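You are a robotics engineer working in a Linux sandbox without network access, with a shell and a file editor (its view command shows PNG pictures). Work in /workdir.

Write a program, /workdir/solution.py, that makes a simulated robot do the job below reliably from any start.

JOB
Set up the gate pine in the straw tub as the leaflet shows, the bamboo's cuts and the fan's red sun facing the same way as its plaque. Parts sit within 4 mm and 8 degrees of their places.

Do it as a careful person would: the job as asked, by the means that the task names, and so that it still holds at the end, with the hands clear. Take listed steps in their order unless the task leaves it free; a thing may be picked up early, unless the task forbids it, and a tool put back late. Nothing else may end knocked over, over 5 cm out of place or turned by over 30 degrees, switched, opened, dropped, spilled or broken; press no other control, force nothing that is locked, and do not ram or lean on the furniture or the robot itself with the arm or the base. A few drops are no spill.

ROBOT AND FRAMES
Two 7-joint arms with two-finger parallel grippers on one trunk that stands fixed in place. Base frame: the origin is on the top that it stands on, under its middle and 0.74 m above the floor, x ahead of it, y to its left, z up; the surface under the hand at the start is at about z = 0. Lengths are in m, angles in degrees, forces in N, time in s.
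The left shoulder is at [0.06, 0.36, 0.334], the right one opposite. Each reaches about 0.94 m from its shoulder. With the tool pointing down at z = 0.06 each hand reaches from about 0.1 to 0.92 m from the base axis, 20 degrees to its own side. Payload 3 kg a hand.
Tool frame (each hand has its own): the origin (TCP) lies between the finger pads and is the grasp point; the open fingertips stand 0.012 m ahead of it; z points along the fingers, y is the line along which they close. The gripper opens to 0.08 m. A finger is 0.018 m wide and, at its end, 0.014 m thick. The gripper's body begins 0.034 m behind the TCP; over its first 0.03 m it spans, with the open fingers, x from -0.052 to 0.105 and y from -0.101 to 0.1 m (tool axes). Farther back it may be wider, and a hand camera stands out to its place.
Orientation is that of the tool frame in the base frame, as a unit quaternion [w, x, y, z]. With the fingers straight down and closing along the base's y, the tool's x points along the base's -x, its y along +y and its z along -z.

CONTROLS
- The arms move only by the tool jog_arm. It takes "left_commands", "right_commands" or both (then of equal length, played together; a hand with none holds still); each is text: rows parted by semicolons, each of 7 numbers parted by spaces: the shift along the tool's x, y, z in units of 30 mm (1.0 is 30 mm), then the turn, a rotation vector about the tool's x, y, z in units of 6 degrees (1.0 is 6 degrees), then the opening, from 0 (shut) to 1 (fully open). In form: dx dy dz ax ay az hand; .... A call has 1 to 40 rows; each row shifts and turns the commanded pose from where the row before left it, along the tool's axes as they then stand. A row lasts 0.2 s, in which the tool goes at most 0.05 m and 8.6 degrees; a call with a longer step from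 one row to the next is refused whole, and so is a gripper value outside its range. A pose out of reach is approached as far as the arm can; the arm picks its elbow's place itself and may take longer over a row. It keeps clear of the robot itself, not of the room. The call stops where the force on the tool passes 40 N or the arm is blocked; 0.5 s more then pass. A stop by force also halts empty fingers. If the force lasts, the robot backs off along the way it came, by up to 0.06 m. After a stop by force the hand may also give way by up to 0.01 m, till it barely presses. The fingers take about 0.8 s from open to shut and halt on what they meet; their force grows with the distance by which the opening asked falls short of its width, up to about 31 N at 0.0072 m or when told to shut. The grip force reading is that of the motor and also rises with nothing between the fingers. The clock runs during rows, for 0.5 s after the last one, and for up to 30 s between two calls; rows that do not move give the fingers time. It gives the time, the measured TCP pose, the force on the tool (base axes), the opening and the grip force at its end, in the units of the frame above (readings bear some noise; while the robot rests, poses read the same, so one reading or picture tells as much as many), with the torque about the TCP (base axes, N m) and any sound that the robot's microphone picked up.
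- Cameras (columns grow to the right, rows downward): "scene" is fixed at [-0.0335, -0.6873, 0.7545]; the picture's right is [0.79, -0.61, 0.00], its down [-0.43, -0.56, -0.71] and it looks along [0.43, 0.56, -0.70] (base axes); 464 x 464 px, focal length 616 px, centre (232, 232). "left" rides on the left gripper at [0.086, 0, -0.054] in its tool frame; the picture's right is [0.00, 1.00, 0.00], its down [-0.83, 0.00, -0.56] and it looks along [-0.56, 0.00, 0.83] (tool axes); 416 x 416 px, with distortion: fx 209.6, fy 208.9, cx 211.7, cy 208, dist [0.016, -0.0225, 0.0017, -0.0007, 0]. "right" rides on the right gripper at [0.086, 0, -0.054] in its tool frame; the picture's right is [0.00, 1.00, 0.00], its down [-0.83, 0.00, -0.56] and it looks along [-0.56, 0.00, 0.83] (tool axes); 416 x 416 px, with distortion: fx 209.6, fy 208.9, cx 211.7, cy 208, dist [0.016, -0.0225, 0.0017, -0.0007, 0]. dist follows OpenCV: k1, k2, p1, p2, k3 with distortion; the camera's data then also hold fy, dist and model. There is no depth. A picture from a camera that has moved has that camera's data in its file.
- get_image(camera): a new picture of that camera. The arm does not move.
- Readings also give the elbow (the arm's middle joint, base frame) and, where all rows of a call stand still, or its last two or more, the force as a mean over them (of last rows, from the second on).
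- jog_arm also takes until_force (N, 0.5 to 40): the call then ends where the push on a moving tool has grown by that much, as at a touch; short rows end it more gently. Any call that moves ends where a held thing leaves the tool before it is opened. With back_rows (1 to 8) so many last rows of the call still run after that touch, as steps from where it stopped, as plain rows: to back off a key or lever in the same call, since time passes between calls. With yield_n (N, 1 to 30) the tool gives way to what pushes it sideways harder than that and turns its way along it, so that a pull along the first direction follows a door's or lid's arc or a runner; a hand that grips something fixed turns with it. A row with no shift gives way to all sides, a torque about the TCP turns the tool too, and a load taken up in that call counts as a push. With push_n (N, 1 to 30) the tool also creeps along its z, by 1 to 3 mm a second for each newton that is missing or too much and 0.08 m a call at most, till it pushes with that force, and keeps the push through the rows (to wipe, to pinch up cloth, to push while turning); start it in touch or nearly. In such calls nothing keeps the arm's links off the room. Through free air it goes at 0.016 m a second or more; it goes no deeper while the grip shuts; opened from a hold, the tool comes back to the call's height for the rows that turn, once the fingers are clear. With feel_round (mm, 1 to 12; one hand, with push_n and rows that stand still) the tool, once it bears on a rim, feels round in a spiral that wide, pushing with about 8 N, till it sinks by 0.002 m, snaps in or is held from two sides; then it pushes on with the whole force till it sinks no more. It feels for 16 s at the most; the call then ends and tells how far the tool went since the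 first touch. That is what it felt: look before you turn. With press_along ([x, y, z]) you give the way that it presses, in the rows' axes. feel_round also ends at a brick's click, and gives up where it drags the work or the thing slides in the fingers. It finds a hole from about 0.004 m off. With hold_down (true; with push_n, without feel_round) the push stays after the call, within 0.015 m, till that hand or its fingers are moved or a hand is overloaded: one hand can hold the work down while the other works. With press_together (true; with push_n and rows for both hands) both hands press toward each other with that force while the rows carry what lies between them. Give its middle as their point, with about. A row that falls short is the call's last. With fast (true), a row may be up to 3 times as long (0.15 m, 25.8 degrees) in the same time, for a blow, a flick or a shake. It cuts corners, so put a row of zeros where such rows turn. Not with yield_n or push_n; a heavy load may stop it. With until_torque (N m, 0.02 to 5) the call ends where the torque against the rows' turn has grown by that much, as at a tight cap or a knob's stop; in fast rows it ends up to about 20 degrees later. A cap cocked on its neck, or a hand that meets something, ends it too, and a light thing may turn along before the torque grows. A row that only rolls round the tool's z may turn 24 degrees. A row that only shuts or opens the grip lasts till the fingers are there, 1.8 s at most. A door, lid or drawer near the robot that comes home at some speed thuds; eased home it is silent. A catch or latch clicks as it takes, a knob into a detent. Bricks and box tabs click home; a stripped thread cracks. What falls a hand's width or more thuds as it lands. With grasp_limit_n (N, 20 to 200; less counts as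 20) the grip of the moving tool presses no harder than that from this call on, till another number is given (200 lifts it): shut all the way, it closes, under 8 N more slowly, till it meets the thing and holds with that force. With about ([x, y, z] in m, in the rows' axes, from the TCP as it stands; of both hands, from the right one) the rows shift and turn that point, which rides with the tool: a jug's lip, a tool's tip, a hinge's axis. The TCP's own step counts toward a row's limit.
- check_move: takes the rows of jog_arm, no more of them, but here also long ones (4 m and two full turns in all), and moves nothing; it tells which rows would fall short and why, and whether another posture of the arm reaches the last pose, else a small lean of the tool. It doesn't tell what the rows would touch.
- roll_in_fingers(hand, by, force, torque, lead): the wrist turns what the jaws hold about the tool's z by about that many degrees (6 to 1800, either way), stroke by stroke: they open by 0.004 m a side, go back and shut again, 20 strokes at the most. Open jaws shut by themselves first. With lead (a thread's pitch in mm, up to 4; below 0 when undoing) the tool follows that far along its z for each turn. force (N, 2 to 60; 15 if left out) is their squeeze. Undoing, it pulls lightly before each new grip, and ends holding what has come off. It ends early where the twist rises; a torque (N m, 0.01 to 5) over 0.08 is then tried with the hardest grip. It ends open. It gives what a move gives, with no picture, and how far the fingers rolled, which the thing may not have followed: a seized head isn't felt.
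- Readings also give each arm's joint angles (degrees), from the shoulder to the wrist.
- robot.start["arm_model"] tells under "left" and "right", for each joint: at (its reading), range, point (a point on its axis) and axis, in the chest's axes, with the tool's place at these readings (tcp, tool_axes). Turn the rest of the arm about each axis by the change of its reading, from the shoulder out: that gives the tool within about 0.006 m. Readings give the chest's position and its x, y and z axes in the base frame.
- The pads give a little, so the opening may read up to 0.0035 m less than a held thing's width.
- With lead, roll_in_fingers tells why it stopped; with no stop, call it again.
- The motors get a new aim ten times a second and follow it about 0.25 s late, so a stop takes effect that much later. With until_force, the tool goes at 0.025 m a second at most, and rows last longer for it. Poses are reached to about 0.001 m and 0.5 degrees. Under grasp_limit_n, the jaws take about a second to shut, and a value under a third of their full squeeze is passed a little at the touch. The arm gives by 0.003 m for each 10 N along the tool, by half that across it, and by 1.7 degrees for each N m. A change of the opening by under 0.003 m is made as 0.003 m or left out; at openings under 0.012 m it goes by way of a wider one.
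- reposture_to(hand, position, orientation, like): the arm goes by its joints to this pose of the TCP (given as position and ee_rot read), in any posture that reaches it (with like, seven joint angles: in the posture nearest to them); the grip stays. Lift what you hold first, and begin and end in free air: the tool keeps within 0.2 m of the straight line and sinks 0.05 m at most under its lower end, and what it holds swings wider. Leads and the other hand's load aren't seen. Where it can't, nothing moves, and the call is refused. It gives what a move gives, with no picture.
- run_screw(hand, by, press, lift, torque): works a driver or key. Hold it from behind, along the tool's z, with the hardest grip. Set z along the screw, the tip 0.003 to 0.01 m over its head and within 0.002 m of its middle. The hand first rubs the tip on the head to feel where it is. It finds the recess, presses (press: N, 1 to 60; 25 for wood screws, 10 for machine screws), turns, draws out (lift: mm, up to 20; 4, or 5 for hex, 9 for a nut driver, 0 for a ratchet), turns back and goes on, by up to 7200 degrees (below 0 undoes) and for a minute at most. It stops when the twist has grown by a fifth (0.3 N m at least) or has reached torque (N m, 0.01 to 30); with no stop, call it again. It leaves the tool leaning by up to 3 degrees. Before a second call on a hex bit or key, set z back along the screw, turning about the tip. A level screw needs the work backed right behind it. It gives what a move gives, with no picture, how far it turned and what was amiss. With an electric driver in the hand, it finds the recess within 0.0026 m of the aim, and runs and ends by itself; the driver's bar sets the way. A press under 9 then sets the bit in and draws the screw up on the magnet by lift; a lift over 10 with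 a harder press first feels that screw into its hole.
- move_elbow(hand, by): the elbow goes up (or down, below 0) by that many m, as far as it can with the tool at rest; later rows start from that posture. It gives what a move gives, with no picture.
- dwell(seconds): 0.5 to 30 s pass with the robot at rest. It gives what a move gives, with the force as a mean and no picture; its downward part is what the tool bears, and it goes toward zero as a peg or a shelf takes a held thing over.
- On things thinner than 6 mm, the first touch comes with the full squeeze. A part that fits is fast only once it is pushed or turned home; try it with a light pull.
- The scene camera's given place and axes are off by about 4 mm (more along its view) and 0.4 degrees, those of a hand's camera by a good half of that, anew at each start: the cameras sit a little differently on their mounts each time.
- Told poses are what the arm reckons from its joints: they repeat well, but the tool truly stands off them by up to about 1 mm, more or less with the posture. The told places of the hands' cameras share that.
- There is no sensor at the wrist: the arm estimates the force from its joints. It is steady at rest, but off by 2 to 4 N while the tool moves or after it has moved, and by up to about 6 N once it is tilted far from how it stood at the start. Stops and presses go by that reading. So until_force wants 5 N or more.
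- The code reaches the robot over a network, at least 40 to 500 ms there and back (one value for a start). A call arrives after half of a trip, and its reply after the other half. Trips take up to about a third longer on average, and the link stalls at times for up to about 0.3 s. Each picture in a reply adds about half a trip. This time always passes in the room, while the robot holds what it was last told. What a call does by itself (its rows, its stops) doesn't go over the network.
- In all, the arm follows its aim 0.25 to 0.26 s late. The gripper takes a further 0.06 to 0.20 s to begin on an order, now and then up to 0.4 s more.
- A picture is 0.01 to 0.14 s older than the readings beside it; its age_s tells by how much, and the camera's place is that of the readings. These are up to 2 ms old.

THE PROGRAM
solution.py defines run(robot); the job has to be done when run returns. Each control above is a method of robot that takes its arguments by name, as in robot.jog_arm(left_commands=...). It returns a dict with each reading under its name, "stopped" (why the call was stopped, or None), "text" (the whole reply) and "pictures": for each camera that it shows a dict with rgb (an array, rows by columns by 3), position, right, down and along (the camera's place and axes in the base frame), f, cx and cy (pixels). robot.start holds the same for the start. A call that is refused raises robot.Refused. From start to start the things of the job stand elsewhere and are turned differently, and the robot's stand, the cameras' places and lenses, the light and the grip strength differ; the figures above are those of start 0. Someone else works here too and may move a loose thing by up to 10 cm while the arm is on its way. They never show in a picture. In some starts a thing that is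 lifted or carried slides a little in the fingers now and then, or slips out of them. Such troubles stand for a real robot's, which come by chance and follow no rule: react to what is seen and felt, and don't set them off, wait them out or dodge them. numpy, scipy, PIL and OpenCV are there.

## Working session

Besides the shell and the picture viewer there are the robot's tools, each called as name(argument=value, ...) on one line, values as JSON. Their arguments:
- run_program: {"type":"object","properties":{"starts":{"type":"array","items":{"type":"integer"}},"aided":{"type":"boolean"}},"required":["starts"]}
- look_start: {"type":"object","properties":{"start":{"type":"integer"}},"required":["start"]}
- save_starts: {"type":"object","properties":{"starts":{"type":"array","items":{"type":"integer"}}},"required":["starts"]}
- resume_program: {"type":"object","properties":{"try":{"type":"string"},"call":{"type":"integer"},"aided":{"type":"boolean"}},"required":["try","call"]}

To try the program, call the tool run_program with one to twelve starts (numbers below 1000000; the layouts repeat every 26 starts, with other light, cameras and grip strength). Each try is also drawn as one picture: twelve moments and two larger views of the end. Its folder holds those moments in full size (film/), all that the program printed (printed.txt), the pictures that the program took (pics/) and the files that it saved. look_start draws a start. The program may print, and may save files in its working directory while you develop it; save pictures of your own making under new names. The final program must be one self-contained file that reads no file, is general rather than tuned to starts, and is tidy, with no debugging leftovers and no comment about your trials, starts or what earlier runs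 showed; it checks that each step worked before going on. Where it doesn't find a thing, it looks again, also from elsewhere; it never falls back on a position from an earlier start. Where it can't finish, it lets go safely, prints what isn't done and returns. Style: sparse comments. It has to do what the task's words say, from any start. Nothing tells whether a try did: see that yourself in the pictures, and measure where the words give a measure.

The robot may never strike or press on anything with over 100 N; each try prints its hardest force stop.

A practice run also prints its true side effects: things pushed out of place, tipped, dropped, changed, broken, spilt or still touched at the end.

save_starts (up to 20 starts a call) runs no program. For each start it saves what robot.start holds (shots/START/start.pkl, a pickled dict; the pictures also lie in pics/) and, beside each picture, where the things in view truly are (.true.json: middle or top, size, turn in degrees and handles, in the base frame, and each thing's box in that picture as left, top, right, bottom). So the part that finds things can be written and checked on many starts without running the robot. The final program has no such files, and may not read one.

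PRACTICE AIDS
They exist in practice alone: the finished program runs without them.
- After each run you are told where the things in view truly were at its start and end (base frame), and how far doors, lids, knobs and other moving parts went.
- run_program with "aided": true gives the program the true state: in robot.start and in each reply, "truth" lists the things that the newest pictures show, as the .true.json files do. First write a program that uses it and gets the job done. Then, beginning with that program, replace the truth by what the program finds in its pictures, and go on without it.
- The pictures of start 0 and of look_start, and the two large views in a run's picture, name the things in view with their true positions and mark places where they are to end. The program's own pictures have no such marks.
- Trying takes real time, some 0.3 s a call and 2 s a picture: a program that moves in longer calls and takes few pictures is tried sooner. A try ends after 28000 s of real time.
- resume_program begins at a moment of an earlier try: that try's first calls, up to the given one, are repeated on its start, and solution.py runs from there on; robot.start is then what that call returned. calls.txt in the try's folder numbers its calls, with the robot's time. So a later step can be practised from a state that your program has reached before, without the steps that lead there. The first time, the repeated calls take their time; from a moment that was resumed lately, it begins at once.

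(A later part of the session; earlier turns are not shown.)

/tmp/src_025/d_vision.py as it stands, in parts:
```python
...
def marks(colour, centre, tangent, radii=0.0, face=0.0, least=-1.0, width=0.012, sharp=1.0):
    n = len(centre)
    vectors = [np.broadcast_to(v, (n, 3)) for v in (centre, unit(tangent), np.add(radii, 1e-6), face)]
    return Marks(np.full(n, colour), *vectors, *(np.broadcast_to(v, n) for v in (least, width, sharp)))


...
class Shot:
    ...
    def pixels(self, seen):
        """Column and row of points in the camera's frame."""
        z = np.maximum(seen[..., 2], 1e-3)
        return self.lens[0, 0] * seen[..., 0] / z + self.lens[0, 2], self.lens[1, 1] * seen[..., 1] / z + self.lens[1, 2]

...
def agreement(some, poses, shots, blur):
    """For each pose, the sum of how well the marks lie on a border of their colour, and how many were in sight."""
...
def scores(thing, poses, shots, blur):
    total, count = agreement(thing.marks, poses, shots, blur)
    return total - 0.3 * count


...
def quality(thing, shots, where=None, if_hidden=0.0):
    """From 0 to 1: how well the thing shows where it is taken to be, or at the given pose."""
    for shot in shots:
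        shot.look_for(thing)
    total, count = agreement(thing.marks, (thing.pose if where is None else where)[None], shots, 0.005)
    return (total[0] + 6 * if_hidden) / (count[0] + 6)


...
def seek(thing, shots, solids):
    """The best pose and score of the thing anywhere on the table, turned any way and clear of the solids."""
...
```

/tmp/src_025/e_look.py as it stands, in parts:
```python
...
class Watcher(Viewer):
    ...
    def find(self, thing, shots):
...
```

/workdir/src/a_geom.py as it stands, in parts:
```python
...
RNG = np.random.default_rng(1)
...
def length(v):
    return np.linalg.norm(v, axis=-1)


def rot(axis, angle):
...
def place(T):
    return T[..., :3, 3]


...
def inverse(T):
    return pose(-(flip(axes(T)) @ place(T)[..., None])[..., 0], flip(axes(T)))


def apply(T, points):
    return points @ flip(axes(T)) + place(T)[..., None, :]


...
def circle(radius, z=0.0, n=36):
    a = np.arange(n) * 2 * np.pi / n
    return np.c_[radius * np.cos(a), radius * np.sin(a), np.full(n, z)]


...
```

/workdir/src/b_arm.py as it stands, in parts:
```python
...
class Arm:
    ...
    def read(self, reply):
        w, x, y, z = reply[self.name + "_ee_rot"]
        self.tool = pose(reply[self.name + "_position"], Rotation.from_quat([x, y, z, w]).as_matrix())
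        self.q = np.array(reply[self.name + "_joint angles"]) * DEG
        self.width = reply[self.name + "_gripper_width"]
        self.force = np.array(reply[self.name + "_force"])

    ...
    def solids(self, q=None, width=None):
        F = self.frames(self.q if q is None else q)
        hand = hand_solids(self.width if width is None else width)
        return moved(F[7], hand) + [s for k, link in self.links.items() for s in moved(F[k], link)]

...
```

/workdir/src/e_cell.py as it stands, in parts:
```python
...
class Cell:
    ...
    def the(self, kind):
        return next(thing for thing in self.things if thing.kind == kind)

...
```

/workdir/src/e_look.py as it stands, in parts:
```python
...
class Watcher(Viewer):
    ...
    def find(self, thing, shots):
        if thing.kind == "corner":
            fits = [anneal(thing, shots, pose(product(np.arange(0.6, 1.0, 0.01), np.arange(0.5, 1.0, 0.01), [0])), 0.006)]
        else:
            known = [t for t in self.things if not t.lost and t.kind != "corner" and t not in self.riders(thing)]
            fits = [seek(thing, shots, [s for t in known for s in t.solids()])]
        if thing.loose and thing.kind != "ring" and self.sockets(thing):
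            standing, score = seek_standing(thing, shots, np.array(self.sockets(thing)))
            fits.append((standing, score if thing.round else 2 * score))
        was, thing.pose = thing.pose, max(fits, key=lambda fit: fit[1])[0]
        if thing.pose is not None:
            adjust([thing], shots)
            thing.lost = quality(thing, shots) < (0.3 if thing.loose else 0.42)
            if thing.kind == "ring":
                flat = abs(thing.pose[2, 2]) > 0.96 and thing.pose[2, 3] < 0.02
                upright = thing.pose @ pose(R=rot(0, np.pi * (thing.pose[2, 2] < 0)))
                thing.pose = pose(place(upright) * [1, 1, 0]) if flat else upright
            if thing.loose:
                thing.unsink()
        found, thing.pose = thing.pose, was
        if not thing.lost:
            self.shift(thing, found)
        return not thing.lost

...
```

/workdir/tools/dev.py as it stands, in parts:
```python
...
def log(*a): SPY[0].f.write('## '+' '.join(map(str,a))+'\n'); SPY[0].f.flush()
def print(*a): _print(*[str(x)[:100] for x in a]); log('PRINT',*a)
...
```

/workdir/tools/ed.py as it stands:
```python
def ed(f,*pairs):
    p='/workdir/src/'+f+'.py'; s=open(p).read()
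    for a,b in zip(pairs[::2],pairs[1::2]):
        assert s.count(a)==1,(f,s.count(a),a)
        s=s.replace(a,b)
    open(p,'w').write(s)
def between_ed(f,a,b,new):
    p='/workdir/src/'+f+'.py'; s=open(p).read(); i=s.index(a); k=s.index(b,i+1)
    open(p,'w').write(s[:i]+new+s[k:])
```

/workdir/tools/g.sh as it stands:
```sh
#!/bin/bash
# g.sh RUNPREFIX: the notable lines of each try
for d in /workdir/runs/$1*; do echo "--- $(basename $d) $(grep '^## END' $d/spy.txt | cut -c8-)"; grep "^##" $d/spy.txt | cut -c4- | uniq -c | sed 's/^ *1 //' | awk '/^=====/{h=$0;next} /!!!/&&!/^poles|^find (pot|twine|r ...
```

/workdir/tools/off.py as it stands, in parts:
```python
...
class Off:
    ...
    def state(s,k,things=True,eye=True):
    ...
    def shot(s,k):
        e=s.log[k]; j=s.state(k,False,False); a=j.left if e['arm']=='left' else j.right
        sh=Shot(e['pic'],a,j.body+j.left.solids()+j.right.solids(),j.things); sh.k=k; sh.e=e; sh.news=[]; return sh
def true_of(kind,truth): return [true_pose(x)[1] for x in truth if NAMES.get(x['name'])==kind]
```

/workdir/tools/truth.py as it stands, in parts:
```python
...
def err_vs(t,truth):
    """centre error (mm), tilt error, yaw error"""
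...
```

```bash
cd /workdir; tools/g.sh 026_start14[23] 140 | cut -c1-150 | grep -v "^=====\|^find\|^NEWS\|^fit" ;  tools/g.sh 026_start160 140 | cut -c1-150 | grep -v "^find\|^NEWS\|^fit"; grep "^##" runs/026_start139/spy.txt | head -24 | cut -c1-120; grep -n "leaflet" src/*.py | cut -c1-200
```

```text
--- 026_start142 real 2391 cpu 448 pics 189
slippage 0.0 e[0.0, -1.3, 2.2] t0.3 y4.3 !!!
PRINT the pine slipped out of the right hand
SHOVE ('pine', 'right', np.float64(14.0), array([ 0.506, -0.098,  0.03 ]), array([-0.035,  0.061,  0.   ]))
PRINT the right arm did not get through: stopped in row 6 (right hand): the held thing left the tool; the commanded pose is now the measured
gauge 41.1
NOJOG
PRINT The gate pine is set up.
--- 026_start143 real 1978 cpu 298 pics 190
PRINT the left arm has no way down with the short pole
PRINT the cabbage slipped out of the right hand
PRINT The gate pine is set up.
--- 026_start160 real 2278 cpu 386 pics 228
===== tall pole tall pole t=141
PRINT the tall pole slipped out of the left hand
PRINT the tall pole has moved
PRINT the tall pole has moved
PRINT the tall pole has moved
gauge 45.7
NOJOG
gauge 10.3
NOJOG
===== pine right pine t=989
===== pine left pine t=1128
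===== berry berry t=1445
PRINT the right arm did not get through: out of reach
gauge 8.2
SNUG left 2.3
FEEL 
PRINT the berry did not go in
SNUG left 4.8
gauge 15.2
NOJOG
slippage 0.0 e[-3.3, -3.1, -2.2] t-0.7 y0.0 !!!
===== pine right pine t=1900
===== fan fan t=1970
PRINT The gate pine is set up.
## overview
## find tub q0.88 e[-1.7, -0.3, -0.5] t0.0 y-0.4
## find leaflet q0.55 e[22.5, -61.8, -0.5] t0.0 y-126.7 !!!
## find corner q0.58 [0.8   0.685 0.   ]
## find sprig stand q0.82 e[-0.4, 1.0, -0.0] t0.0 y0.2
## find pole stand q0.67 e[-0.2, 1.4, -0.0] t0.0 y-0.0
## find pot q0.62 e[2.1, 3.3, 0.0] t0.0 y0.0
## find twine q0.65 e[-3.8, 4.8, -0.0] t0.0 y0.0 !!!
## find tall pole q0.67 e[-1.4, 1.3, 4.0] t1.3 y0.2
## find medium pole q0.76 e[-0.3, 0.5, 3.0] t1.4 y0.4
## find short pole q0.65 e[-0.9, 2.9, 0.5] t1.4 y1.9
## find ring q0.91 e[-2.3, 1.7, -0.5] t0.0 y0.0
## find pine q0.76 e[-0.4, 0.2, 1.0] t1.0 y0.0
## find pine q0.71 e[-2.7, 0.2, 2.7] t2.6 y0.0
## find berry q0.86 e[-2.0, 0.8, 1.6] t-2.2 y0.0
## find cabbage q0.54 e[-0.3, 0.7, 0.9] t0.3 y0.0
## find fan q0.56 e[-1.6, 0.8, -0.5] t0.1 y0.6
## calibrated e[-1.9, 0.4, -0.5] t0.0 y-0.3 [[-1.2, -2.5, 1.0], [0.6, -0.4, 0.0]]
## poles ['e[-2.5, -0.3, 0.7] t0.5 y-8.6 !!!', 'e[-1.0, -0.5, 0.6] t0.5 y0.5', 'e[-1.7, -0.8, 1.1] t1.2 y3.1']
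## ===== tall pole tall pole t=166
## fit tall pole [16, 17] ok q [0.59, 0.71] sd [0.63, 0.65, 0.4] 0.4 e[-2.3, 0.8, 0.7] t1.0 y0.2 tub 
## plan_pick tall pole tall pole left price 1.5 at [0.0, 0.0, 204.0] lean 38 w28 cpu 2
## plan_place left price 0.3 at [0.0, 0.0, 204.0] lean 38 w28 
## insert
src/c_things.py:3:KINDS = ("tub", "leaflet", "corner", "sprig stand", "pole stand", "pot", "twine",
src/c_things.py:48:            "leaflet": [box((-0.213, 0.213), (0, 0.31), (-0.12, 0.004), LEAFLET_FACE)],
src/d_vision.py:127:    if kind == "leaflet":
src/d_vision.py:149:                     "leaflet": ("paper", (0, -0.04, 0.1)), "corner": ("grey", (-0.05, -0.05, 0)),
src/d_vision.py:428:        scatter = RNG.normal(size=(n, 3)) * [1, 1, 0] * (0.1 if thing.kind == "leaflet" else 0.04)
src/g_job.py:200:        """The parts with their holes, in the order of the leaflet."""
```

```bash
cd /workdir; cat src/d_vision.py
```

```text
# ---------------------------------------------------------------- how the things look

# Ranges of hue, saturation and brightness, and how well plain black passes for the colour.
COLOURS = {"red": ((-6, 9), (0.5, 2), (0, 300), 0.3),
           "clay": ((9, 18), (0.48, 0.75), (15, 200), 0),
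           "bark": ((16, 27), (0.3, 0.65), (0, 160), 0.5),
           "wood": ((24, 33), (0.24, 0.58), (20, 300), 0),
           "straw": ((34, 46), (0.4, 0.8), (25, 300), 0),
           "cream": ((35, 62), (0.09, 0.37), (85, 300), 0),
           "bamboo": ((58, 98), (0.28, 0.7), (0, 300), 0.3),
           "leaf": ((98, 128), (0.26, 0.7), (0, 300), 0.4),
           "purple": ((-80, -22), (0.26, 0.8), (0, 300), 0.5),
           "paper": ((-180, 180), (-1, 0.09), (165, 300), 0),
           "grey": ((-180, 180), (-1, 0.13), (25, 300), 0)}

# Bits of outline. Each lies off its centre by the radii, square to its tangent and to the line of sight,
# and counts only where that direction has a share of more than "least" along "face".
Marks = namedtuple("Marks", "colour centre tangent radii face least width sharp")


def marks(colour, centre, tangent, radii=0.0, face=0.0, least=-1.0, width=0.012, sharp=1.0):
    n = len(centre)
    vectors = [np.broadcast_to(v, (n, 3)) for v in (centre, unit(tangent), np.add(radii, 1e-6), face)]
    return Marks(np.full(n, colour), *vectors, *(np.broadcast_to(v, n) for v in (least, width, sharp)))


def joined(*groups):
    return Marks(*map(np.concatenate, zip(*groups)))


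def both_ways(some):
    return joined(some, some._replace(tangent=-some.tangent))


def along(points):
    return np.roll(points, -1, 0) - np.roll(points, 1, 0)


def tube(colour, radius, low, high, step, **more):
    centres = np.linspace(low, high, int((high - low) / step) + 1)[:, None] * Z
    return both_ways(marks(colour, centres, Z, radius, width=radius, **more))


def blob(colour, height, radius, half, sharp=0.25):
    k = np.arange(30)
    ways = rot(2, 2.4 * k) @ rot(1, np.arccos(1 - (k + 0.5) / 15)) @ Z
    return marks(colour, 0 * ways + height * Z, ways, [radius, radius, half], sharp=sharp)


def rim(colour, points, up, tangents=None, **more):
    """The border of a flat face, which lies to the left of the points."""
    tangents = along(points) if tangents is None else tangents
    return marks(colour, points, tangents, face=unit(np.cross(tangents, up)), least=0.22, **more)


def ridge(colour, points, one, other, **more):
    """The edge between two faces with these normals, while the one shows and the other is hidden."""
    face = unit(one + other)
    return marks(colour, points, np.cross(one, other), face=face, least=(face * one).sum(-1), **more)


def polygon(corners, step):
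    """Points on the sides, and the sides' directions."""
    corners = np.array(corners, float)
    points, tangents = [], []
    for a, b in zip(corners, np.roll(corners, -1, 0)):
        n = int(length(b - a) / step) + 1
        points += list(a + (np.arange(n)[:, None] + 0.5) / n * (b - a))
        tangents += [unit(b - a)] * n
    return np.array(points), np.array(tangents)


def rectangle(x0, x1, y0, y1, step):
    return polygon([(x0, y0, 0), (x1, y0, 0), (x1, y1, 0), (x0, y1, 0)], step)


def stem_marks(colour, top):
    return joined(tube(colour, STEM_RADIUS, 0.007, top - 0.003, 0.005),
                  both_ways(ridge(colour, circle(0.003, n=8), circle(1, n=8), -Z, width=0.004)))


def pole_marks(whole):
    outward, slope = circle(1, n=28), CUT_HEIGHT / POLE_RADIUS / 2
    cut, bore = (r * (outward + slope * outward[:, 1:2] * Z) + (whole - CUT_HEIGHT / 2) * Z for r in (POLE_RADIUS, BORE_RADIUS))
    up = unit(np.array([0, -slope, 1]))
    sides = tube("bamboo", POLE_RADIUS, 0.008, whole - 0.012, 0.009, face=Y)
    return joined(sides._replace(least=1 - 2 * (whole - sides.centre[:, 2]) / CUT_HEIGHT),
                  both_ways(ridge("bamboo", circle(POLE_RADIUS - 0.0015, n=16), circle(1, n=16), -Z)),
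                  rim("cream", cut, up, width=0.002), rim("cream", bore[::-1], up, width=0.002),
                  ridge("bamboo", cut, outward, up, width=0.005))


def fan_marks():
    arc = rot(1, np.linspace(43, -43, 5) * DEG) @ (0.044 * Z) + 0.081 * Z
    points, tangents = polygon([(0.004, 0, 0.085), *arc, (-0.004, 0, 0.085)], 0.007)
    outward = np.cross(tangents, -Y)
    sun = circle(0.0095, n=24) @ rot(0, 90 * DEG).T + [0, -BLADE / 2, 0.11]
    faces = rim("red", sun, -Y, width=0.005), rim("straw", sun * [-0.6, -1, 1], Y, width=0.003, sharp=0.0)
    edges = [ridge("straw", (points + side * BLADE / 2)[:-2], outward[:-2], side, width=0.003) for side in (Y, -Y)]
    return joined(stem_marks("red", FAN_STEM), *faces, both_ways(joined(*edges)))


def tub_marks():
    holes = [hole + circle(BIG_HOLE, n=16) if name in POLES else hole + circle(SMALL_HOLE, n=12)
             for name, hole in HOLES.items() if name != "ring"]
    return joined(rim("cream", circle(0.089, TUB_TOP, 30), Z, sharp=0.1),
                  *(rim("cream", hole[::-1], Z, width=0.005) for hole in holes))


def block_marks(solid):
    x, y, z = solid.half
    points, tangents = rectangle(-x, x, -y, y, 0.016)
    outward = np.cross(tangents, Z)
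    return joined(both_ways(ridge("wood", points + 2 * z * Z, outward, Z)), ridge("wood", points, outward, -Z, sharp=0.5))


def marks_of(kind):
    if kind in POLES:
        return pole_marks(POLES[kind])
    if kind in SPRIGS:
        stem, whole, radius = SPRIGS[kind]
        head = blob(token_of(kind)[0], (stem + whole) / 2, radius - 0.0005, (whole - stem) / 2)
        return joined(stem_marks("bamboo" if kind == "cabbage" else "bark", stem), head)
    if kind == "ring":
        rope = circle(RING_RADIUS, n=32)
        return both_ways(marks("straw", rope, along(rope), ROPE_RADIUS, width=0.004))
    if kind == "leaflet":
        points, tangents = rectangle(-0.21, 0.21, 0, 0.297, 0.025)
        R = axes(LEAFLET_FACE)
        return rim("paper", apply(LEAFLET_FACE, points), R[:, 2], tangents @ R.T, width=0.007)
    if kind == "corner":
        points, tangents = rectangle(-0.7, 0, -1.2, 0, 0.03)
        keep = (points[:, :2] == 0).any(1)
        return rim("grey", points[keep], Z, tangents[keep], width=0.03)
    if kind == "pot":
        return joined(rim("clay", circle(0.08, 0.14, 24), Z), ridge("clay", circle(0.052, 0, 16), circle(1, n=16), -Z))
    if kind == "twine":
        return joined(*(blob("leaf", z, 0.036, 0.022) for z in (0.022, 0.052)))
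    return fan_marks() if kind == "fan" else tub_marks() if kind == "tub" else block_marks(solids_of(kind)[0])


def token_of(kind):
    """A point of the thing that shows a telling colour from all sides."""
    if kind in POLES:
        return "bamboo", POLES[kind] / 2 * Z
    if kind in SPRIGS:
        return {"pine": "leaf", "berry": "red", "cabbage": "leaf purple"}[kind], sum(SPRIGS[kind][:2]) / 2 * Z
    colour, point = {"ring": ("straw", RING_RADIUS * X), "fan": ("straw", 0.105 * Z), "tub": ("cream", TUB_TOP * Z),
                     "leaflet": ("paper", (0, -0.04, 0.1)), "corner": ("grey", (-0.05, -0.05, 0)),
                     "pot": ("clay", 0.07 * Z), "twine": ("leaf", 0.036 * Z)}.get(kind, ("wood", 0.04 * Z))
    return colour, np.array(point)


# ---------------------------------------------------------------- pictures

def band(value, span, soft):
    return np.clip(np.minimum(value - span[0], span[1] - value) / soft + 1, 0, 1)


def sample(image, u, v):
    u, v = (np.ascontiguousarray(c, np.float32).reshape(len(c), -1) for c in (u, v))
    return cv2.remap(image, u, v, cv2.INTER_LINEAR, borderMode=cv2.BORDER_REPLICATE)


def grey_gain(rgb):
    """Gains for the three colours that make the table grey."""
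    smooth = cv2.blur(rgb[:len(rgb) * 2 // 3].astype(np.float32), (5, 5)).reshape(-1, 3) + 4
    smooth = smooth[(smooth[:, 1] > 50) & (smooth[:, 1] < 200)]
    casts, cast = np.log(smooth / smooth[:, 1:2]), np.zeros(3)
    for reach in (0.35, 0.2, 0.1, 0.06, 0.04):
        apart = length(casts - cast)
        cast = casts[apart <= max(reach, apart.min())].mean(0)
    return np.exp(-cast)


class Shot:
    """A picture from a hand's camera, and what of the robot was in the way."""

    def __init__(self, picture, arm, robot_solids, things):
        self.arm, self.things, self.drift = arm, things, np.eye(4)
        self.told = pose(picture["position"], np.c_[picture["right"], picture["down"], picture["along"]])
        self.f = picture["f"]
        self.lens = np.array([[self.f, 0, picture["cx"]], [0, picture.get("fy", self.f), picture["cy"]], [0, 0, 1]])
        self.size = picture["rgb"].shape[1::-1]
        maps = cv2.initUndistortRectifyMap(self.lens, np.array(picture.get("dist", [0.0] * 5)), None, self.lens,
                                           self.size, cv2.CV_32FC1)
        rgb = cv2.remap(picture["rgb"].astype(np.float32), *maps, cv2.INTER_CUBIC, borderMode=cv2.BORDER_REPLICATE)
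        rgb = np.clip(rgb, 0, 255)
        self.rgb = cv2.GaussianBlur((rgb * arm.gain ** (1 - (rgb / 255) ** 4)).astype(np.float32), (0, 0), 0.6)
        u, v = np.meshgrid(*(np.arange(0.5, n, 2) for n in self.size))
        self.rays = unit(np.stack([u, v, np.ones_like(u)], -1) @ np.linalg.inv(self.lens).T).astype(np.float32)
        self.shades, self.depths = {}, {}
        apart = [s for s in robot_solids if distance(self.eye, [s], 0.02) > 0.005]
        self.robot_depth = self.depth = self.depth_of(apart)
        self.robot_depth[[0, -1]] = self.robot_depth[:, [0, -1]] = 0

    @property
    def camera(self):
        return self.told @ self.arm.eye @ self.drift

    @property
    def eye(self):
        return place(self.camera)

    def shade(self, colours):
        """For each pixel, how well it passes for one of the colours."""
        if colours not in self.shades:
            r, g, b = cv2.split(self.rgb)
            across, up, bright = r - (g + b) / 2, 0.866 * (g - b), self.rgb.max(-1)
            hue, chroma = np.arctan2(up, across) / DEG, np.hypot(across, up)
            fits = []
            for hues, saturations, brightness, black in map(COLOURS.get, colours.split()):
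                fits += [band(hue, hues, 4 + 90 / (chroma + 2)) * band(chroma / (bright + 10), saturations, 0.07)
                         * band(bright, brightness, 25), black * band(bright, (-1, 9), 9)]
            self.shades[colours] = np.max(fits, axis=0).astype(np.float32)
        return self.shades[colours]

    def depth_of(self, solids):
        """At half the resolution, the distance to the first of the solids."""
        rays = self.rays.reshape(-1, 3)
        out = np.full(len(rays), 9, np.float32)
        for s in solids:
            local = (inverse(s.pose) @ self.camera).astype(np.float32)
            eye, far, reach = place(local), length(place(local)), length(s.half) + 0.003
            live = np.flatnonzero(rays @ (-eye @ axes(local)) > (np.sqrt(far ** 2 - reach ** 2) if far > reach else -9))
            ways, t = axes(local) @ rays[live].T, np.full(len(live), max(far - reach, 0.005), np.float32)
            last = np.full(len(live), 9.0)
            for _ in range(30):
                d = solid_distance(s, eye[:, None] + ways * t)
                hit = d < 0.001
                out[live[hit]] = np.minimum(out[live[hit]], (t + d)[hit])
                on = ~hit & (d < last)
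                live, ways, t, last = live[on], ways[:, on], (t + d)[on], d[on]
                if not len(live):
                    break
        return out.reshape(self.rays.shape[:2])

    def look_for(self, thing, alone=False):
        """Notes what hides the thing. Alone, it is also taken as hidden wherever a thing of its colour stands."""
        self.depth = self.robot_depth
        for other in self.things:
            if other is thing or other.lost or other.kind == "corner":
                continue
            if other not in self.depths or abs(self.depths[other][0] - other.pose).max() > 0.002:
                self.depths[other] = other.pose, self.depth_of(other.solids())
            depth = self.depths[other][1]
            alike = alone and thing.colour.startswith(other.colour)
            self.depth = np.minimum(self.depth, np.where(depth < 9, 0, depth) if alike else depth)

    def pixels(self, seen):
        """Column and row of points in the camera's frame."""
        z = np.maximum(seen[..., 2], 1e-3)
        return self.lens[0, 0] * seen[..., 0] / z + self.lens[0, 2], self.lens[1, 1] * seen[..., 1] / z + self.lens[1, 2]

    def shows(self, seen):
        u, v = (np.clip(c / 2, 0, n - 1).astype(int) for c, n in zip(self.pixels(seen), self.depth.shape[::-1]))
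        return (length(seen) < self.depth[v, u] + 0.002) & (seen[..., 2] > 0.02)

    def shades_at(self, colours, seen):
        """Shades at points that are given along the second axis for these colours."""
        u, v = self.pixels(seen)
        out = np.zeros(u.shape, np.float32)
        for name in np.unique(colours):
            some = colours == name
            out[:, some] = sample(self.shade(name), u[:, some], v[:, some])
        return out

    def outline(self, some, poses):
        """In the camera's frame: the marks' points and outward directions, and which of them can be seen."""
        T = (inverse(self.camera) @ poses).astype(np.float32)
        centre, tangent, radii, face = (v.astype(np.float32) for v in some[1:5])
        outward = unit(np.cross(centre - place(inverse(T)).astype(np.float32)[..., None, :], tangent))
        points = apply(T, centre + radii * unit(radii * outward))
        valid = ((outward * face).sum(-1) > some.least) & self.shows(points)
        return points, outward @ flip(axes(T)), valid


# ---------------------------------------------------------------- fitting

def agreement(some, poses, shots, blur):
    """For each pose, the sum of how well the marks lie on a border of their colour, and how many were in sight."""
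    total, count = 0.0, 0.0
    spread = 0.3 + 0.7 * (np.arange(len(some.least)) * 0.618 % 1)
    for shot in shots:
        points, outward, valid = shot.outline(some, poses)
        step = np.maximum(blur * spread, 1.6 * points[..., 2] / shot.f).astype(np.float32)
        inside = shot.shades_at(some.colour, points - np.minimum(step, some.width)[..., None] * outward)
        outside = shot.shades_at(some.colour, points + step[..., None] * outward)
        total = total + (valid * inside * (1 - 0.7 * outside)).sum(-1)
        count = count + valid.sum(-1)
    return total, count


def nudged(poses, pivots, change):
    """The poses shifted, and turned about the pivots, in their own axes."""
    return poses @ pose(pivots + change[..., :3], to_matrix(change[..., 3:])) @ pose(-pivots)


def scores(thing, poses, shots, blur):
    total, count = agreement(thing.marks, poses, shots, blur)
    return total - 0.3 * count


def anneal(thing, shots, poses, spread, bonus=lambda poses: 0.0):
    """Breeds from the poses that agree best, in ever finer steps from the spread down; the best pose and its score."""
    size = max(length(np.ptp(thing.marks.centre, axis=0)), 0.05)
    turns = np.array([1.5, 1.5, 6 if thing.kind in POLES or thing.kind == "fan" else 2.5]) / size
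    for shot in shots:
        shot.look_for(thing, alone=True)
    for k, step in enumerate(np.geomspace(spread, 0.0012, 13)):
        score = scores(thing, poses, shots, 0.002 + step) + bonus(poses)
        order = np.argsort(-score)[:20]
        best = poses[order[0]], score[order[0]]
        change = RNG.normal(size=(220, 6)) * np.r_[1, 1, 1, turns] * step * thing.freedom
        change *= (RNG.random((220, 6)) < 0.5) * np.exp(RNG.normal(-0.3, 0.7, (220, 1)))
        poses = np.vstack([poses[order], nudged(poses[RNG.choice(order, 220)], RNG.choice(thing.marks.centre, 220), change)])
        if k % 3 == 2:
            swings = nudged(best[0], thing.token, RNG.normal(size=(400, 6)) * [0.001, 0.001, 0.001, 0.4, 0.4, 0])
            slides = best[0] @ pose(np.linspace(-0.15, 0.15, 0 if thing.loose else 60)[:, None] * X)
            poses = np.vstack([poses, slides, swings if thing.round else best[0] @ spin(np.arange(4, 360, 4) * DEG)])
    return best


def find_edges(thing, shot, reach):
    """The likeliest edge within so many pixels of each mark: the marks' centres and radii, the normals of the planes
    through the camera and the edges, and weights."""
    shot.look_for(thing)
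    points, outward, valid = shot.outline(thing.marks, thing.pose)
    some, points, outward = Marks(*(v[valid] for v in thing.marks)), points[valid], outward[valid]
    if not valid.any():
        return points, np.zeros(0), points, np.zeros(0)
    offsets = np.arange(-reach - 2, reach + 2.1, 0.5)
    pixel = length(points) / shot.f
    line = points + offsets[:, None, None] * pixel[:, None] * outward
    tone, shade = sample(shot.rgb, *shot.pixels(line)), shot.shades_at(some.colour, line)
    slope = length(tone[4:] - tone[:-4])
    before, here, after = slope[1:-3], slope[2:-2], slope[3:-1]
    merit = (here >= before) * (here >= after) * here / (here + 14 + 0.15 * tone[4:-4].mean(-1))
    merit *= (0.1 + np.maximum(shade[:-8], shade[1:-7])) * (1 - 0.6 * shade[8:])
    best = (merit * np.exp(-(offsets[4:-4, None] / reach) ** 2 / 2)).argmax(0), np.arange(len(points))
    bend = np.maximum(2 * here[best] - before[best] - after[best], 1e-6)
    offset = offsets[4:-4][best[0]] + np.clip((after[best] - before[best]) / bend / 4, -0.25, 0.25)
    sight = unit(points + (offset * pixel)[:, None] * outward)
    planes = unit(outward - (outward * sight).sum(-1, keepdims=True) * sight)
    radii = ((points - apply(inverse(shot.camera) @ thing.pose, some.centre)) * outward).sum(-1)
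    return some.centre, radii, planes, some.sharp * merit[best]


def adjust(things, shots, reaches=(5, 3, 2), arms=()):
    """Puts the things' outlines on their edges. Each shot may have drifted a little, and the cameras of the given arms
    may sit differently on their hands. Gives the covariance of each thing's pose, in its own axes."""
    priors = [np.repeat([0.005, 0.08], 3) * thing.freedom + 1e-7 for thing in things]
    priors += [np.repeat([0.0005, 0.0015], 3)] * len(shots) + [np.repeat([0.003, 0.005], 3)] * len(arms)
    block = {key: slice(6 * k, 6 * k + 6) for k, key in enumerate([*things, *shots, *arms])}
    prior = np.concatenate(priors)
    for reach in reaches:
        rows, offs, weights = [], [], []
        for thing, shot in itertools.product(things, shots):
            centres, radii, planes, weight = find_edges(thing, shot, reach)
            T = inverse(shot.camera) @ thing.pose
            seen, turned = apply(T, centres), planes @ axes(T)
            row = np.zeros((len(seen), len(prior)))
            row[:, block[thing]] = np.c_[turned, np.cross(centres, turned)]
            for key in {shot, shot.arm} & set(block):
                row[:, block[key]] = -np.c_[planes, np.cross(seen, planes)]
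            scale = shot.f / length(seen)
            rows.append(scale[:, None] * row)
            offs.append(scale * ((seen * planes).sum(-1) + radii))
            weights.append(weight)
        J, offs, weights = map(np.concatenate, (rows, offs, weights))
        past = np.zeros(len(prior))
        for key, T in [(shot, shot.drift) for shot in shots] + [(arm, arm.eye) for arm in arms]:
            past[block[key]] = np.r_[place(T), to_vector(axes(T))]
        x = np.zeros(len(prior))
        for _ in range(8):
            w = 3 * weights / (1 + ((offs + J @ x) / (0.6 * reach)) ** 2) ** 2
            doubt = np.linalg.inv(J.T @ (w[:, None] * J) + np.diag(prior ** -2.0))
            x = -doubt @ (J.T @ (w * offs) + past / prior ** 2)
        for keys, name in ((things, "pose"), (shots, "drift"), (arms, "eye")):
            for key in keys:
                setattr(key, name, nudged(getattr(key, name), 0 * Z, x[block[key]]))
    return [doubt[block[thing], block[thing]] for thing in things]


def quality(thing, shots, where=None, if_hidden=0.0):
    """From 0 to 1: how well the thing shows where it is taken to be, or at the given pose."""
    for shot in shots:
        shot.look_for(thing)
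    total, count = agreement(thing.marks, (thing.pose if where is None else where)[None], shots, 0.005)
    return (total[0] + 6 * if_hidden) / (count[0] + 6)


def token_places(thing, shots, count):
    """The places over the table from which the thing's telling colour shows best."""
    heights = np.arange(0.006, 0.14, 0.012) if thing.loose else [thing.token[2]]
    grid = np.stack(np.meshgrid(np.arange(-0.14, 0.86, 0.007), np.arange(-0.85, 0.92, 0.007), heights), -1)
    grid = grid.reshape(len(grid), -1, 3).astype(np.float32)
    votes = 0.0
    for shot in shots:
        shot.look_for(thing, alone=True)
        seen = apply(inverse(shot.camera).astype(np.float32), grid)
        shade = cv2.GaussianBlur(shot.shade(thing.colour), (0, 0), 1.2 if thing.loose else 7)
        votes = votes + shot.shows(seen) * (sample(shade, *shot.pixels(seen)) - 0.35)
    votes, grid = votes.ravel(), grid.reshape(-1, 3)
    votes, grid = votes[votes > 0.15], grid[votes > 0.15]
    out = []
    while len(votes) and len(out) < count:
        out.append(grid[votes.argmax()])
        far = length(grid - out[-1]) > (0.05 if thing.loose else 0.1)
        votes, grid = votes[far], grid[far]
    return out


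def seek(thing, shots, solids):
    """The best pose and score of the thing anywhere on the table, turned any way and clear of the solids."""
    balls = balls_of(thing.shape)[::2]

    def resting(poses):
        if not thing.loose:
            return np.zeros(len(poses))
        low = (apply(poses, balls[:, :3])[..., 2] - balls[:, 3]).min(-1)
        sunk = -np.minimum(low, gap(poses, balls, solids))
        return -2000 * np.maximum(sunk - 0.004, 0) - 300 * np.maximum(low - 0.08, 0) - 100 * np.maximum(low - 0.004, 0)

    best, n = (None, 0.0), 4000
    for point in token_places(thing, shots, 5 if thing.loose else 3):
        R = rot(2, RNG.uniform(-np.pi, np.pi, n))
        scatter = RNG.normal(size=(n, 3)) * [1, 1, 0] * (0.1 if thing.kind == "leaflet" else 0.04)
        if thing.loose:
            level = (thing.kind != "ring") * np.pi / 2 + RNG.normal(0, 0.1, n)
            R = R @ rot(0, np.where(RNG.random(n) < 0.3, level, np.arccos(RNG.uniform(-1, 1, n)))) @ rot(2, RNG.uniform(0, 7, n))
            scatter = RNG.normal(size=(n, 3)) * ([0.02, 0.02, 0.004] if thing.kind in POLES else 0.004)
        seeds = pose(point + scatter, R) @ pose(-thing.token)
        seeds = seeds[np.argsort(-resting(seeds).clip(max=-2), kind="stable")[:1200]]
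        best = max(best, anneal(thing, shots, seeds, 0.006 if thing.loose else 0.015, resting), key=lambda b: b[1])
    return best


def seek_standing(thing, shots, feet):
    """The best pose and score of the thing upright on one of the points."""
    def firm(poses):
        off = length(place(poses)[:, None] - feet).min(1)
        return -(off / 0.003) ** 2 - (angle_between(poses[:, :3, 2], Z) / (3 * DEG)) ** 2

    return anneal(thing, shots, (pose(feet[:, None]) @ spin(np.arange(0, 360, 15) * DEG)).reshape(-1, 4, 4), 0.003, firm)


def seek_slid(thing, shot, n=2500):
    """The best pose of the thing if it was pushed over the table."""
    points = thing.marks.centre[::9]
    heights, middle = apply(thing.pose, points)[:, 2], apply(thing.pose, points).mean(0)
    slides = pose(middle + RNG.uniform(-0.11, 0.11, (n, 3)) * [1, 1, 0], rot(2, RNG.normal(0, 0.2, n))) @ pose(-middle)
    return anneal(thing, [shot], slides @ thing.pose, 0.008,
                  lambda poses: -2000 * abs(apply(poses, points)[..., 2] - heights).max(-1))[0]


def departure(thing, poses, start):
    """How far the thing's outline gets from where it is at the start pose."""
    if thing.kind == "ring":
        return length(place(poses) - place(start)) + RING_RADIUS * length(poses[..., :3, 2] - start[:3, 2])
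    points = thing.marks.centre[::7] * ([0, 0, 1] if thing.round else 1)
    return length(apply(poses, points) - apply(start, points)).max(-1)


def refit(thing, shots, seeds=np.zeros((0, 4, 4))):
    """Looks for the thing near where it is taken to be, and near the seeds."""
    start = thing.pose
    change = RNG.normal(size=(300, 6)) * np.repeat([0.003, 0.04], 3) * thing.freedom
    seeds = np.vstack([start[None], nudged(start, thing.token, change), seeds])
    best = anneal(thing, shots, seeds, 0.004, lambda poses: -1.5 * np.log(1 + (departure(thing, poses, start) / 0.004) ** 2))[0]
    thing.pose = best @ spin(-heading(inverse(start) @ best)) if thing.round else best


def slips(part, tool, n=1500):
    """Poses that a held part may have taken between the fingers."""
    change = RNG.normal(size=(n, 6)) * [0.009, 0.002, 0.009, 0.3, 0.45, 0.3] * (RNG.random((n, 6)) < 0.45)
    poses = nudged(tool, 0 * Z, change) @ inverse(tool) @ part.pose
    return poses @ pose(RNG.normal(0, 0.012, (n, 1)) * (RNG.random((n, 1)) < 0.3) * Z)
```

```bash
cd /workdir; cat tools/lib.py | cut -c1-220; cat > /tmp/t2.py <<'EOF'
exec(open('/workdir/tools/off.py').read())
o=Off('026_start139'); j=o.state(8); shots=[o.shot(k) for k in range(8)]
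L=j.the('leaflet'); T=true_of('leaflet',o.log[7]['truth'])[0]
print(quality(L,shots),quality(L,shots,T),[scores(L,P[None],shots,.003) for P in(L.pose,T)],agreement(L.marks,np.array([L.pose,T]),shots,.005))
ims=[]
for s in shots[:4]:
    im=np.clip(s.rgb,0,255).astype(np.uint8).copy()
    for P,c in((L.pose,(255,0,0)),(T,(0,255,0))):
        p=apply(inverse(s.camera)@P,L.marks.centre); u,v=s.pixels(p)
        for a,b,z in zip(u,v,p[:,2]):
            if z>.02 and abs(a)<2000 and abs(b)<2000: cv2.circle(im,(int(a),int(b)),2,c,-1)
    ims.append(im)
cv2.imwrite('/workdir/view/leaf139.png',np.vstack([np.hstack(ims[:2]),np.hstack(ims[2:])])[...,::-1])
EOF
python3 /tmp/t2.py
```

```text
import pickle,glob,sys,time,os
for _f in ['src/a_geom.py','src/b_arm.py','src/c_things.py','tools/truth.py']+(['src/d_vision.py'] if os.path.exists('/workdir/src/d_vision.py') else []): exec(compile(open('/workdir/'+_f).read(),_f,'exec'))
class Any:
    def __init__(s,*a): pass
class U(pickle.Unpickler):
    def find_class(s,m,n):
        try: return super().find_class(m,n)
        except Exception: return Any
def load(f):
    d=U(open(f,'rb')).load()
    for e in d.get('log',[]):
        if e['pic']['rgb'].ndim<3: e['pic']['rgb']=cv2.imdecode(e['pic']['rgb'],1)
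    return d
def mosaic(ims,cols,name):
    h=max(i.shape[0] for i in ims); w=max(i.shape[1] for i in ims); W=np.zeros((h*((len(ims)+cols-1)//cols),w*cols,3),np.uint8)
    for k,i in enumerate(ims): W[k//cols*h:k//cols*h+i.shape[0],k%cols*w:k%cols*w+i.shape[1]]=i
    cv2.imwrite('/workdir/view/'+name+'.png',W[...,::-1])
def shots_of(d,pick=lambda e:True,arms=None,things=()):
    arms=arms or {n:Arm(n,d['start']) for n in('left','right')}
    for n,a in arms.items(): a.gain=grey_gain(next(e for e in d['log'] if e['arm']==n)['pic']['rgb'])
    out=[]
    for k,e in enumerate(d['log']):
        if not pick(e): continue
        for n,a in arms.items():
            if isinstance(e['q'],dict): a.q,a.tool,a.width=e['q'][n],e['tool'][n] if isinstance(e['tool'],dict) else a.frames(e['q'][n])[7],e['width'][n] if isinstance(e['width'],dict) else .08
            elif n==e['arm']: a.q,a.tool,a.width=e['q'],e['tool'],e['width']
            else: a.q=REST
        a=arms[e['arm']]; o=arms['left' if a.name=='right' else 'right']
        s=Shot(e['pic'],a,a.solids()+a.base+o.base+o.solids()+POST,things); s.e=e; s.k=k; out.append(s)
    return out,arms
def draw(shot,items,scale=2,crop=None,edges=False):
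    im=cv2.resize(np.clip(255*(shot.rgb/255)**.7,0,255).astype(np.uint8),None,fx=scale,fy=scale,interpolation=cv2.INTER_CUBIC); c=[]
    for t,T,col in items:
        shot.look_for(t); p,o,v=shot.outline(t.marks,T); u,w=shot.pixels(p); c.append(np.c_[u,w])
        for a,b in zip(u[v],w[v]): cv2.circle(im,(int((a+.5)*scale*16-8),int((b+.5)*scale*16-8)),16,col,-1,cv2.LINE_AA,4)
    if crop:
        c=np.clip(c[0],0,416); m=(c.min(0)+c.max(0))/2*scale; h=max(np.ptp(c,axis=0).max()*scale*1.25,60); M=np.array([[crop/h,0,crop/2-m[0]*crop/h],[0,crop/h,crop/2-m[1]*crop/h]]); im=cv2.warpAffine(im,M,(crop,crop),fla
    return im
def resid(t,s,reach=2):
    c,r,pl,w=find_edges(t,s,reach); seen=apply(inverse(s.camera)@t.pose,c); return c,((seen*pl).sum(-1)+r)*1000,w
DATA=[f for f in sorted(glob.glob('/workdir/runs/01[24]*/data.pkl'))+sorted(glob.glob('/workdir/runs/009*/data.pkl')) if f.split('/')[-2] not in('009_start50','009_start51')]
def tip(t): return apply(t.pose,np.array([0*Z,t.token]))
def setup(d):
    things=[]; S,arms=shots_of(d,things=things); C=[s for s in S if s.e['tag'] in('cal','tub')]
    tub=Thing('tub',[true_pose(x)[1] for x in C[-1].e['truth'] if x['name']=='straw tub'][0]); adjust([tub],C,(8,4,2,2),list(arms.values())); return S,things,tub
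0.5607383970230345 0.7488768895467123 [array([17.73701324]), array([67.08700714])] (array([ 35.32652, 107.83827], dtype=float32), array([ 57., 138.]))
```

View /workdir/view/leaf139.png

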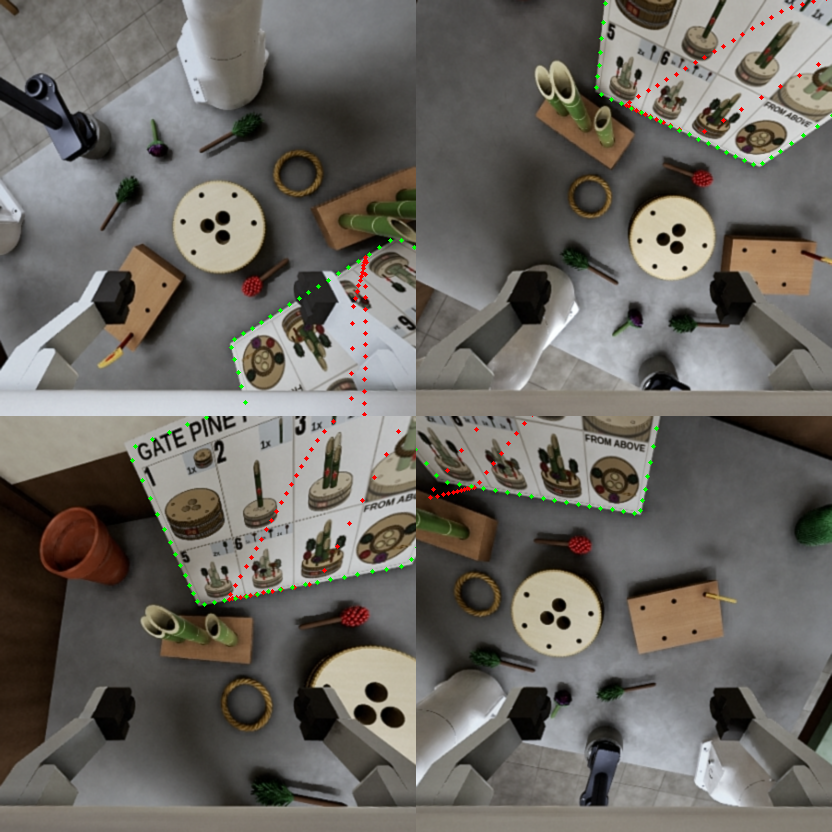

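```bash
cd /workdir; cat runs/02*/spy.txt | grep "^## find" | python3 -c "
import sys,re,collections
n=collections.Counter();bad=collections.defaultdict(list);qs=collections.defaultdict(list)
for l in sys.stdin:
    m=re.match(r'## find (.*?) (LOST|q[\d.]+) (.*)',l); k=m[1]; n[k]+=1
    if m[2]=='LOST': bad[k].append('LOST'); continue
    qs[k].append(float(m[2][1:]))
    e=re.match(r'e\[(.*?)\] t(\S+) y(\S+)',m[3])
    if e:
        v=max(abs(float(x)) for x in e[1].split(','))
        if v>9 or abs(float(e[2]))>10 or (abs(float(e[3]))>10 and 'pole' not in k and k!='fan'): bad[k].append(m[2]+' '+m[3][:40])
for k in n: print(k,n[k],'qmin',sorted(qs[k])[:4],bad[k])
"; grep -h "^## find corner" runs/02*/spy.txt | awk '{print $5,$6,$7}' | sort | uniq -c | sort -k2 | tr '\n' ';'
```

```text
tub 40 qmin [0.6, 0.68, 0.69, 0.71] []
leaflet 40 qmin [0.55, 0.55, 0.58, 0.77] ['q0.55 e[18.1, -79.3, -0.5] t0.0 y0.5 !!!', 'q0.55 e[22.5, -61.8, -0.5] t0.0 y-126.7 !!!', 'q0.58 e[62.7, 61.0, -0.5] t0.0 y-108.3 !!!']
corner 40 qmin [0.58, 0.58, 0.63, 0.65] []
sprig stand 40 qmin [0.65, 0.67, 0.7, 0.71] []
pole stand 40 qmin [0.53, 0.55, 0.55, 0.56] []
pot 40 qmin [0.48, 0.51, 0.51, 0.54] []
twine 40 qmin [0.54, 0.57, 0.57, 0.58] ['q0.66 e[-4.4, 10.8, -0.0] t0.0 y0.0 !!!', 'q0.61 e[-7.8, 10.2, -0.0] t0.0 y0.0 !!!', 'q0.60 e[-8.0, 9.2, -0.0] t0.0 y0.0 !!!']
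tall pole 42 qmin [0.35, 0.38, 0.38, 0.43] ['q0.48 e[-8.5, -56.9, -6.0] t2.4 y7.5 !!!', 'q0.38 e[-10.3, -57.8, -7.5] t1.4 y-75.9 !!!']
medium pole 41 qmin [0.41, 0.46, 0.57, 0.58] ['q0.46 e[9.6, 54.7, 23.4] t1.4 y-89.6 !!!', 'q0.41 e[11.4, 51.7, 5.5] t0.6 y-1.8 !!!']
short pole 40 qmin [0.39, 0.43, 0.48, 0.48] []
ring 41 qmin [0.5, 0.5, 0.53, 0.54] ['q0.50 e[-2.2, -0.6, 9.6] t13.1 y0.0 !!!', 'q0.53 e[0.7, 0.4, 7.8] t10.7 y0.0 !!!', 'q0.64 e[0.7, 0.2, 7.4] t10.2 y0.0 !!!', 'q0.60 e[-1.0, -0.5, 7.9] t10.8 y0.0 !!!', 'q0.57 e[0.5, 2.2, 8.9] t12.1 y0.0 !!!', 'q0.61 e[0.6, 0.4, 8.4] t11.5 y0.0 !!!', 'q0.50 e[1.5, 1.9, 9.1] t12.4 y0.0 !!!', 'q0.54 e[-1.2, 0.1, 7.7] t10.6 y0.0 !!!', 'q0.66 e[-0.4, 0.7, 7.9] t10.8 y0.0 !!!']
pine 81 qmin [0.2, 0.39, 0.45, 0.46] []
berry 41 qmin [0.6, 0.65, 0.67, 0.69] ['q0.60 e[29.2, 55.4, 42.3] t68.5 y0.0 !!!', 'q0.65 e[25.5, 60.5, 34.4] t59.1 y0.0 !!!']
cabbage 41 qmin [0.52, 0.54, 0.54, 0.57] []
fan 40 qmin [0.34, 0.35, 0.38, 0.38] []
      1 [ 0.701 0.641;      1 [ 0.753 0.53;      1 [ 0.797 0.69;      1 [ 0.798 0.691;      2 [ 0.799 0.687;      1 [ 0.8 0.687;      1 [ 0.8 0.79;      1 [ 0.801 0.692;      1 [ 0.801 0.695;      1 [ 0.801 0.793;      2 [ 0.802 0.589;      1 [ 0.802 0.791;      1 [ 0.803 0.587;      1 [ 0.805 0.683;      1 [ 0.805 0.691;      1 [ 0.807 0.794;      1 [0.746 0.69 0.;      1 [0.748 0.737 0.;      1 [0.79 0.794 0.;      1 [0.791 0.686 0.;      1 [0.794 0.693 0.;      1 [0.795 0.693 0.;      1 [0.796 0.692 0.;      1 [0.796 0.794 0.;      1 [0.797 0.687 0.;      2 [0.798 0.69 0.;      2 [0.799 0.69 0.;      1 [0.8 0.685 0.;      1 [0.801 0.687 0.;      1 [0.802 0.691 0.;      1 [0.803 0.836 0.;      1 [0.804 0.689 0.;      2 [0.805 0.792 0.;      1 [0.805 0.793 0.;      1 [0.806 0.679 0.;
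```

```bash
cd /workdir; cat > /tmp/e3.py <<'EOF'
exec(open('/workdir/tools/ed.py').read())
ed('d_vision','''        R = rot(2, RNG.uniform(-np.pi, np.pi, n))
        scatter = RNG.normal(size=(n, 3)) * [1, 1, 0] * (0.1 if thing.kind == "leaflet" else 0.04)
        if thing.loose:''','''        R = rot(2, RNG.uniform(-np.pi, np.pi, n))
        scatter = RNG.normal(size=(n, 3)) * [0.04, 0.04, 0]
        if thing.kind == "leaflet":  # it stands more or less facing the robot
            R, scatter = rot(2, RNG.normal(-np.pi / 2, 0.25, n)), scatter * [1.2, 3, 0]
        elif thing.loose:''')
ed('e_look','''            fits = [seek(thing, shots, [s for t in known for s in t.solids()])]''','''            fits = [seek(thing, shots, [s for t in known for s in t.solids()]) for _ in range(1 if thing.loose else 2)]''')
EOF
python3 /tmp/e3.py; cat > /tmp/t3.py <<'EOF'
exec(open('/workdir/tools/off.py').read())
for run in sys.argv[1:]:
    o=Off(run); j=o.state(8); k=[i for i in range(8) if 'overview' in o.log[i]['tag']]; shots=[o.shot(i) for i in k]; out=[]
    for t in j.things: t.lost=t.kind!='tub'
    L=j.the('leaflet'); t0=time.time()
    for rep in range(4):
        L.lost=True; L.pose=None; j.find(L,shots); e=err_vs(L,o.log[k[-1]]['truth']); out.append('%.2f:%.0f/%.0f'%(quality(L,shots),length(e[0]),e[2]))
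    c=j.the('corner'); c.lost=True; j.find(c,shots)
    print(run,out,place(c.pose).round(2),'%.2f'%quality(c,shots),'%.0fs'%(time.time()-t0),flush=True)
EOF
B=$(grep -l "find leaflet q0.5" runs/02*/spy.txt | cut -d/ -f2); echo $B; (python3 /tmp/t3.py $B 026_start118 026_start122 026_start124 > /tmp/o1 2>&1 & python3 /tmp/t3.py 026_start127 026_start130 026_start138 026_start140 026_start141 026_start142 > /tmp/o2 2>&1; wait); cat /tmp/o1 /tmp/o2
```

```text
021_start110 026_start139 026_start160
021_start110 ['0.91:2/1', '0.91:2/1', '0.91:2/1', '0.91:2/1'] [ 0.8   0.69 -0.  ] 0.74 11s
026_start139 ['0.75:2/0', '0.75:2/0', '0.75:2/0', '0.75:2/0'] [0.8  0.71 0.  ] 0.64 10s
026_start160 ['0.91:2/-0', '0.91:2/-0', '0.91:2/-0', '0.91:2/-0'] [ 0.8   0.69 -0.  ] 0.80 10s
026_start118 ['0.91:3/0', '0.91:3/0', '0.91:3/0', '0.91:3/0'] [0.8  0.79 0.  ] 0.72 10s
026_start122 ['0.81:2/0', '0.81:2/0', '0.81:2/0', '0.81:2/0'] [0.8  0.69 0.  ] 0.73 10s
026_start124 ['0.88:2/-0', '0.88:2/-0', '0.88:2/-0', '0.88:2/-0'] [0.75 0.74 0.  ] 0.74 11s
026_start127 ['0.89:2/0', '0.89:2/0', '0.89:2/0', '0.89:2/0'] [ 0.8   0.79 -0.  ] 0.76 11s
026_start130 ['0.93:3/0', '0.93:3/0', '0.93:3/0', '0.93:3/0'] [ 0.8   0.69 -0.  ] 0.79 11s
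026_start138 ['0.94:1/-1', '0.94:1/-1', '0.94:1/-1', '0.94:1/-1'] [ 0.8   0.69 -0.  ] 0.80 10s
026_start140 ['0.93:2/-0', '0.93:2/-0', '0.93:2/-0', '0.93:2/-0'] [0.8  0.79 0.  ] 0.74 11s
026_start141 ['0.89:3/-0', '0.89:3/-0', '0.89:3/-0', '0.89:3/-0'] [0.8  0.69 0.  ] 0.73 10s
026_start142 ['0.91:3/-1', '0.91:3/-1', '0.91:3/-1', '0.91:3/-1'] [ 0.8   0.69 -0.  ] 0.81 10s
```

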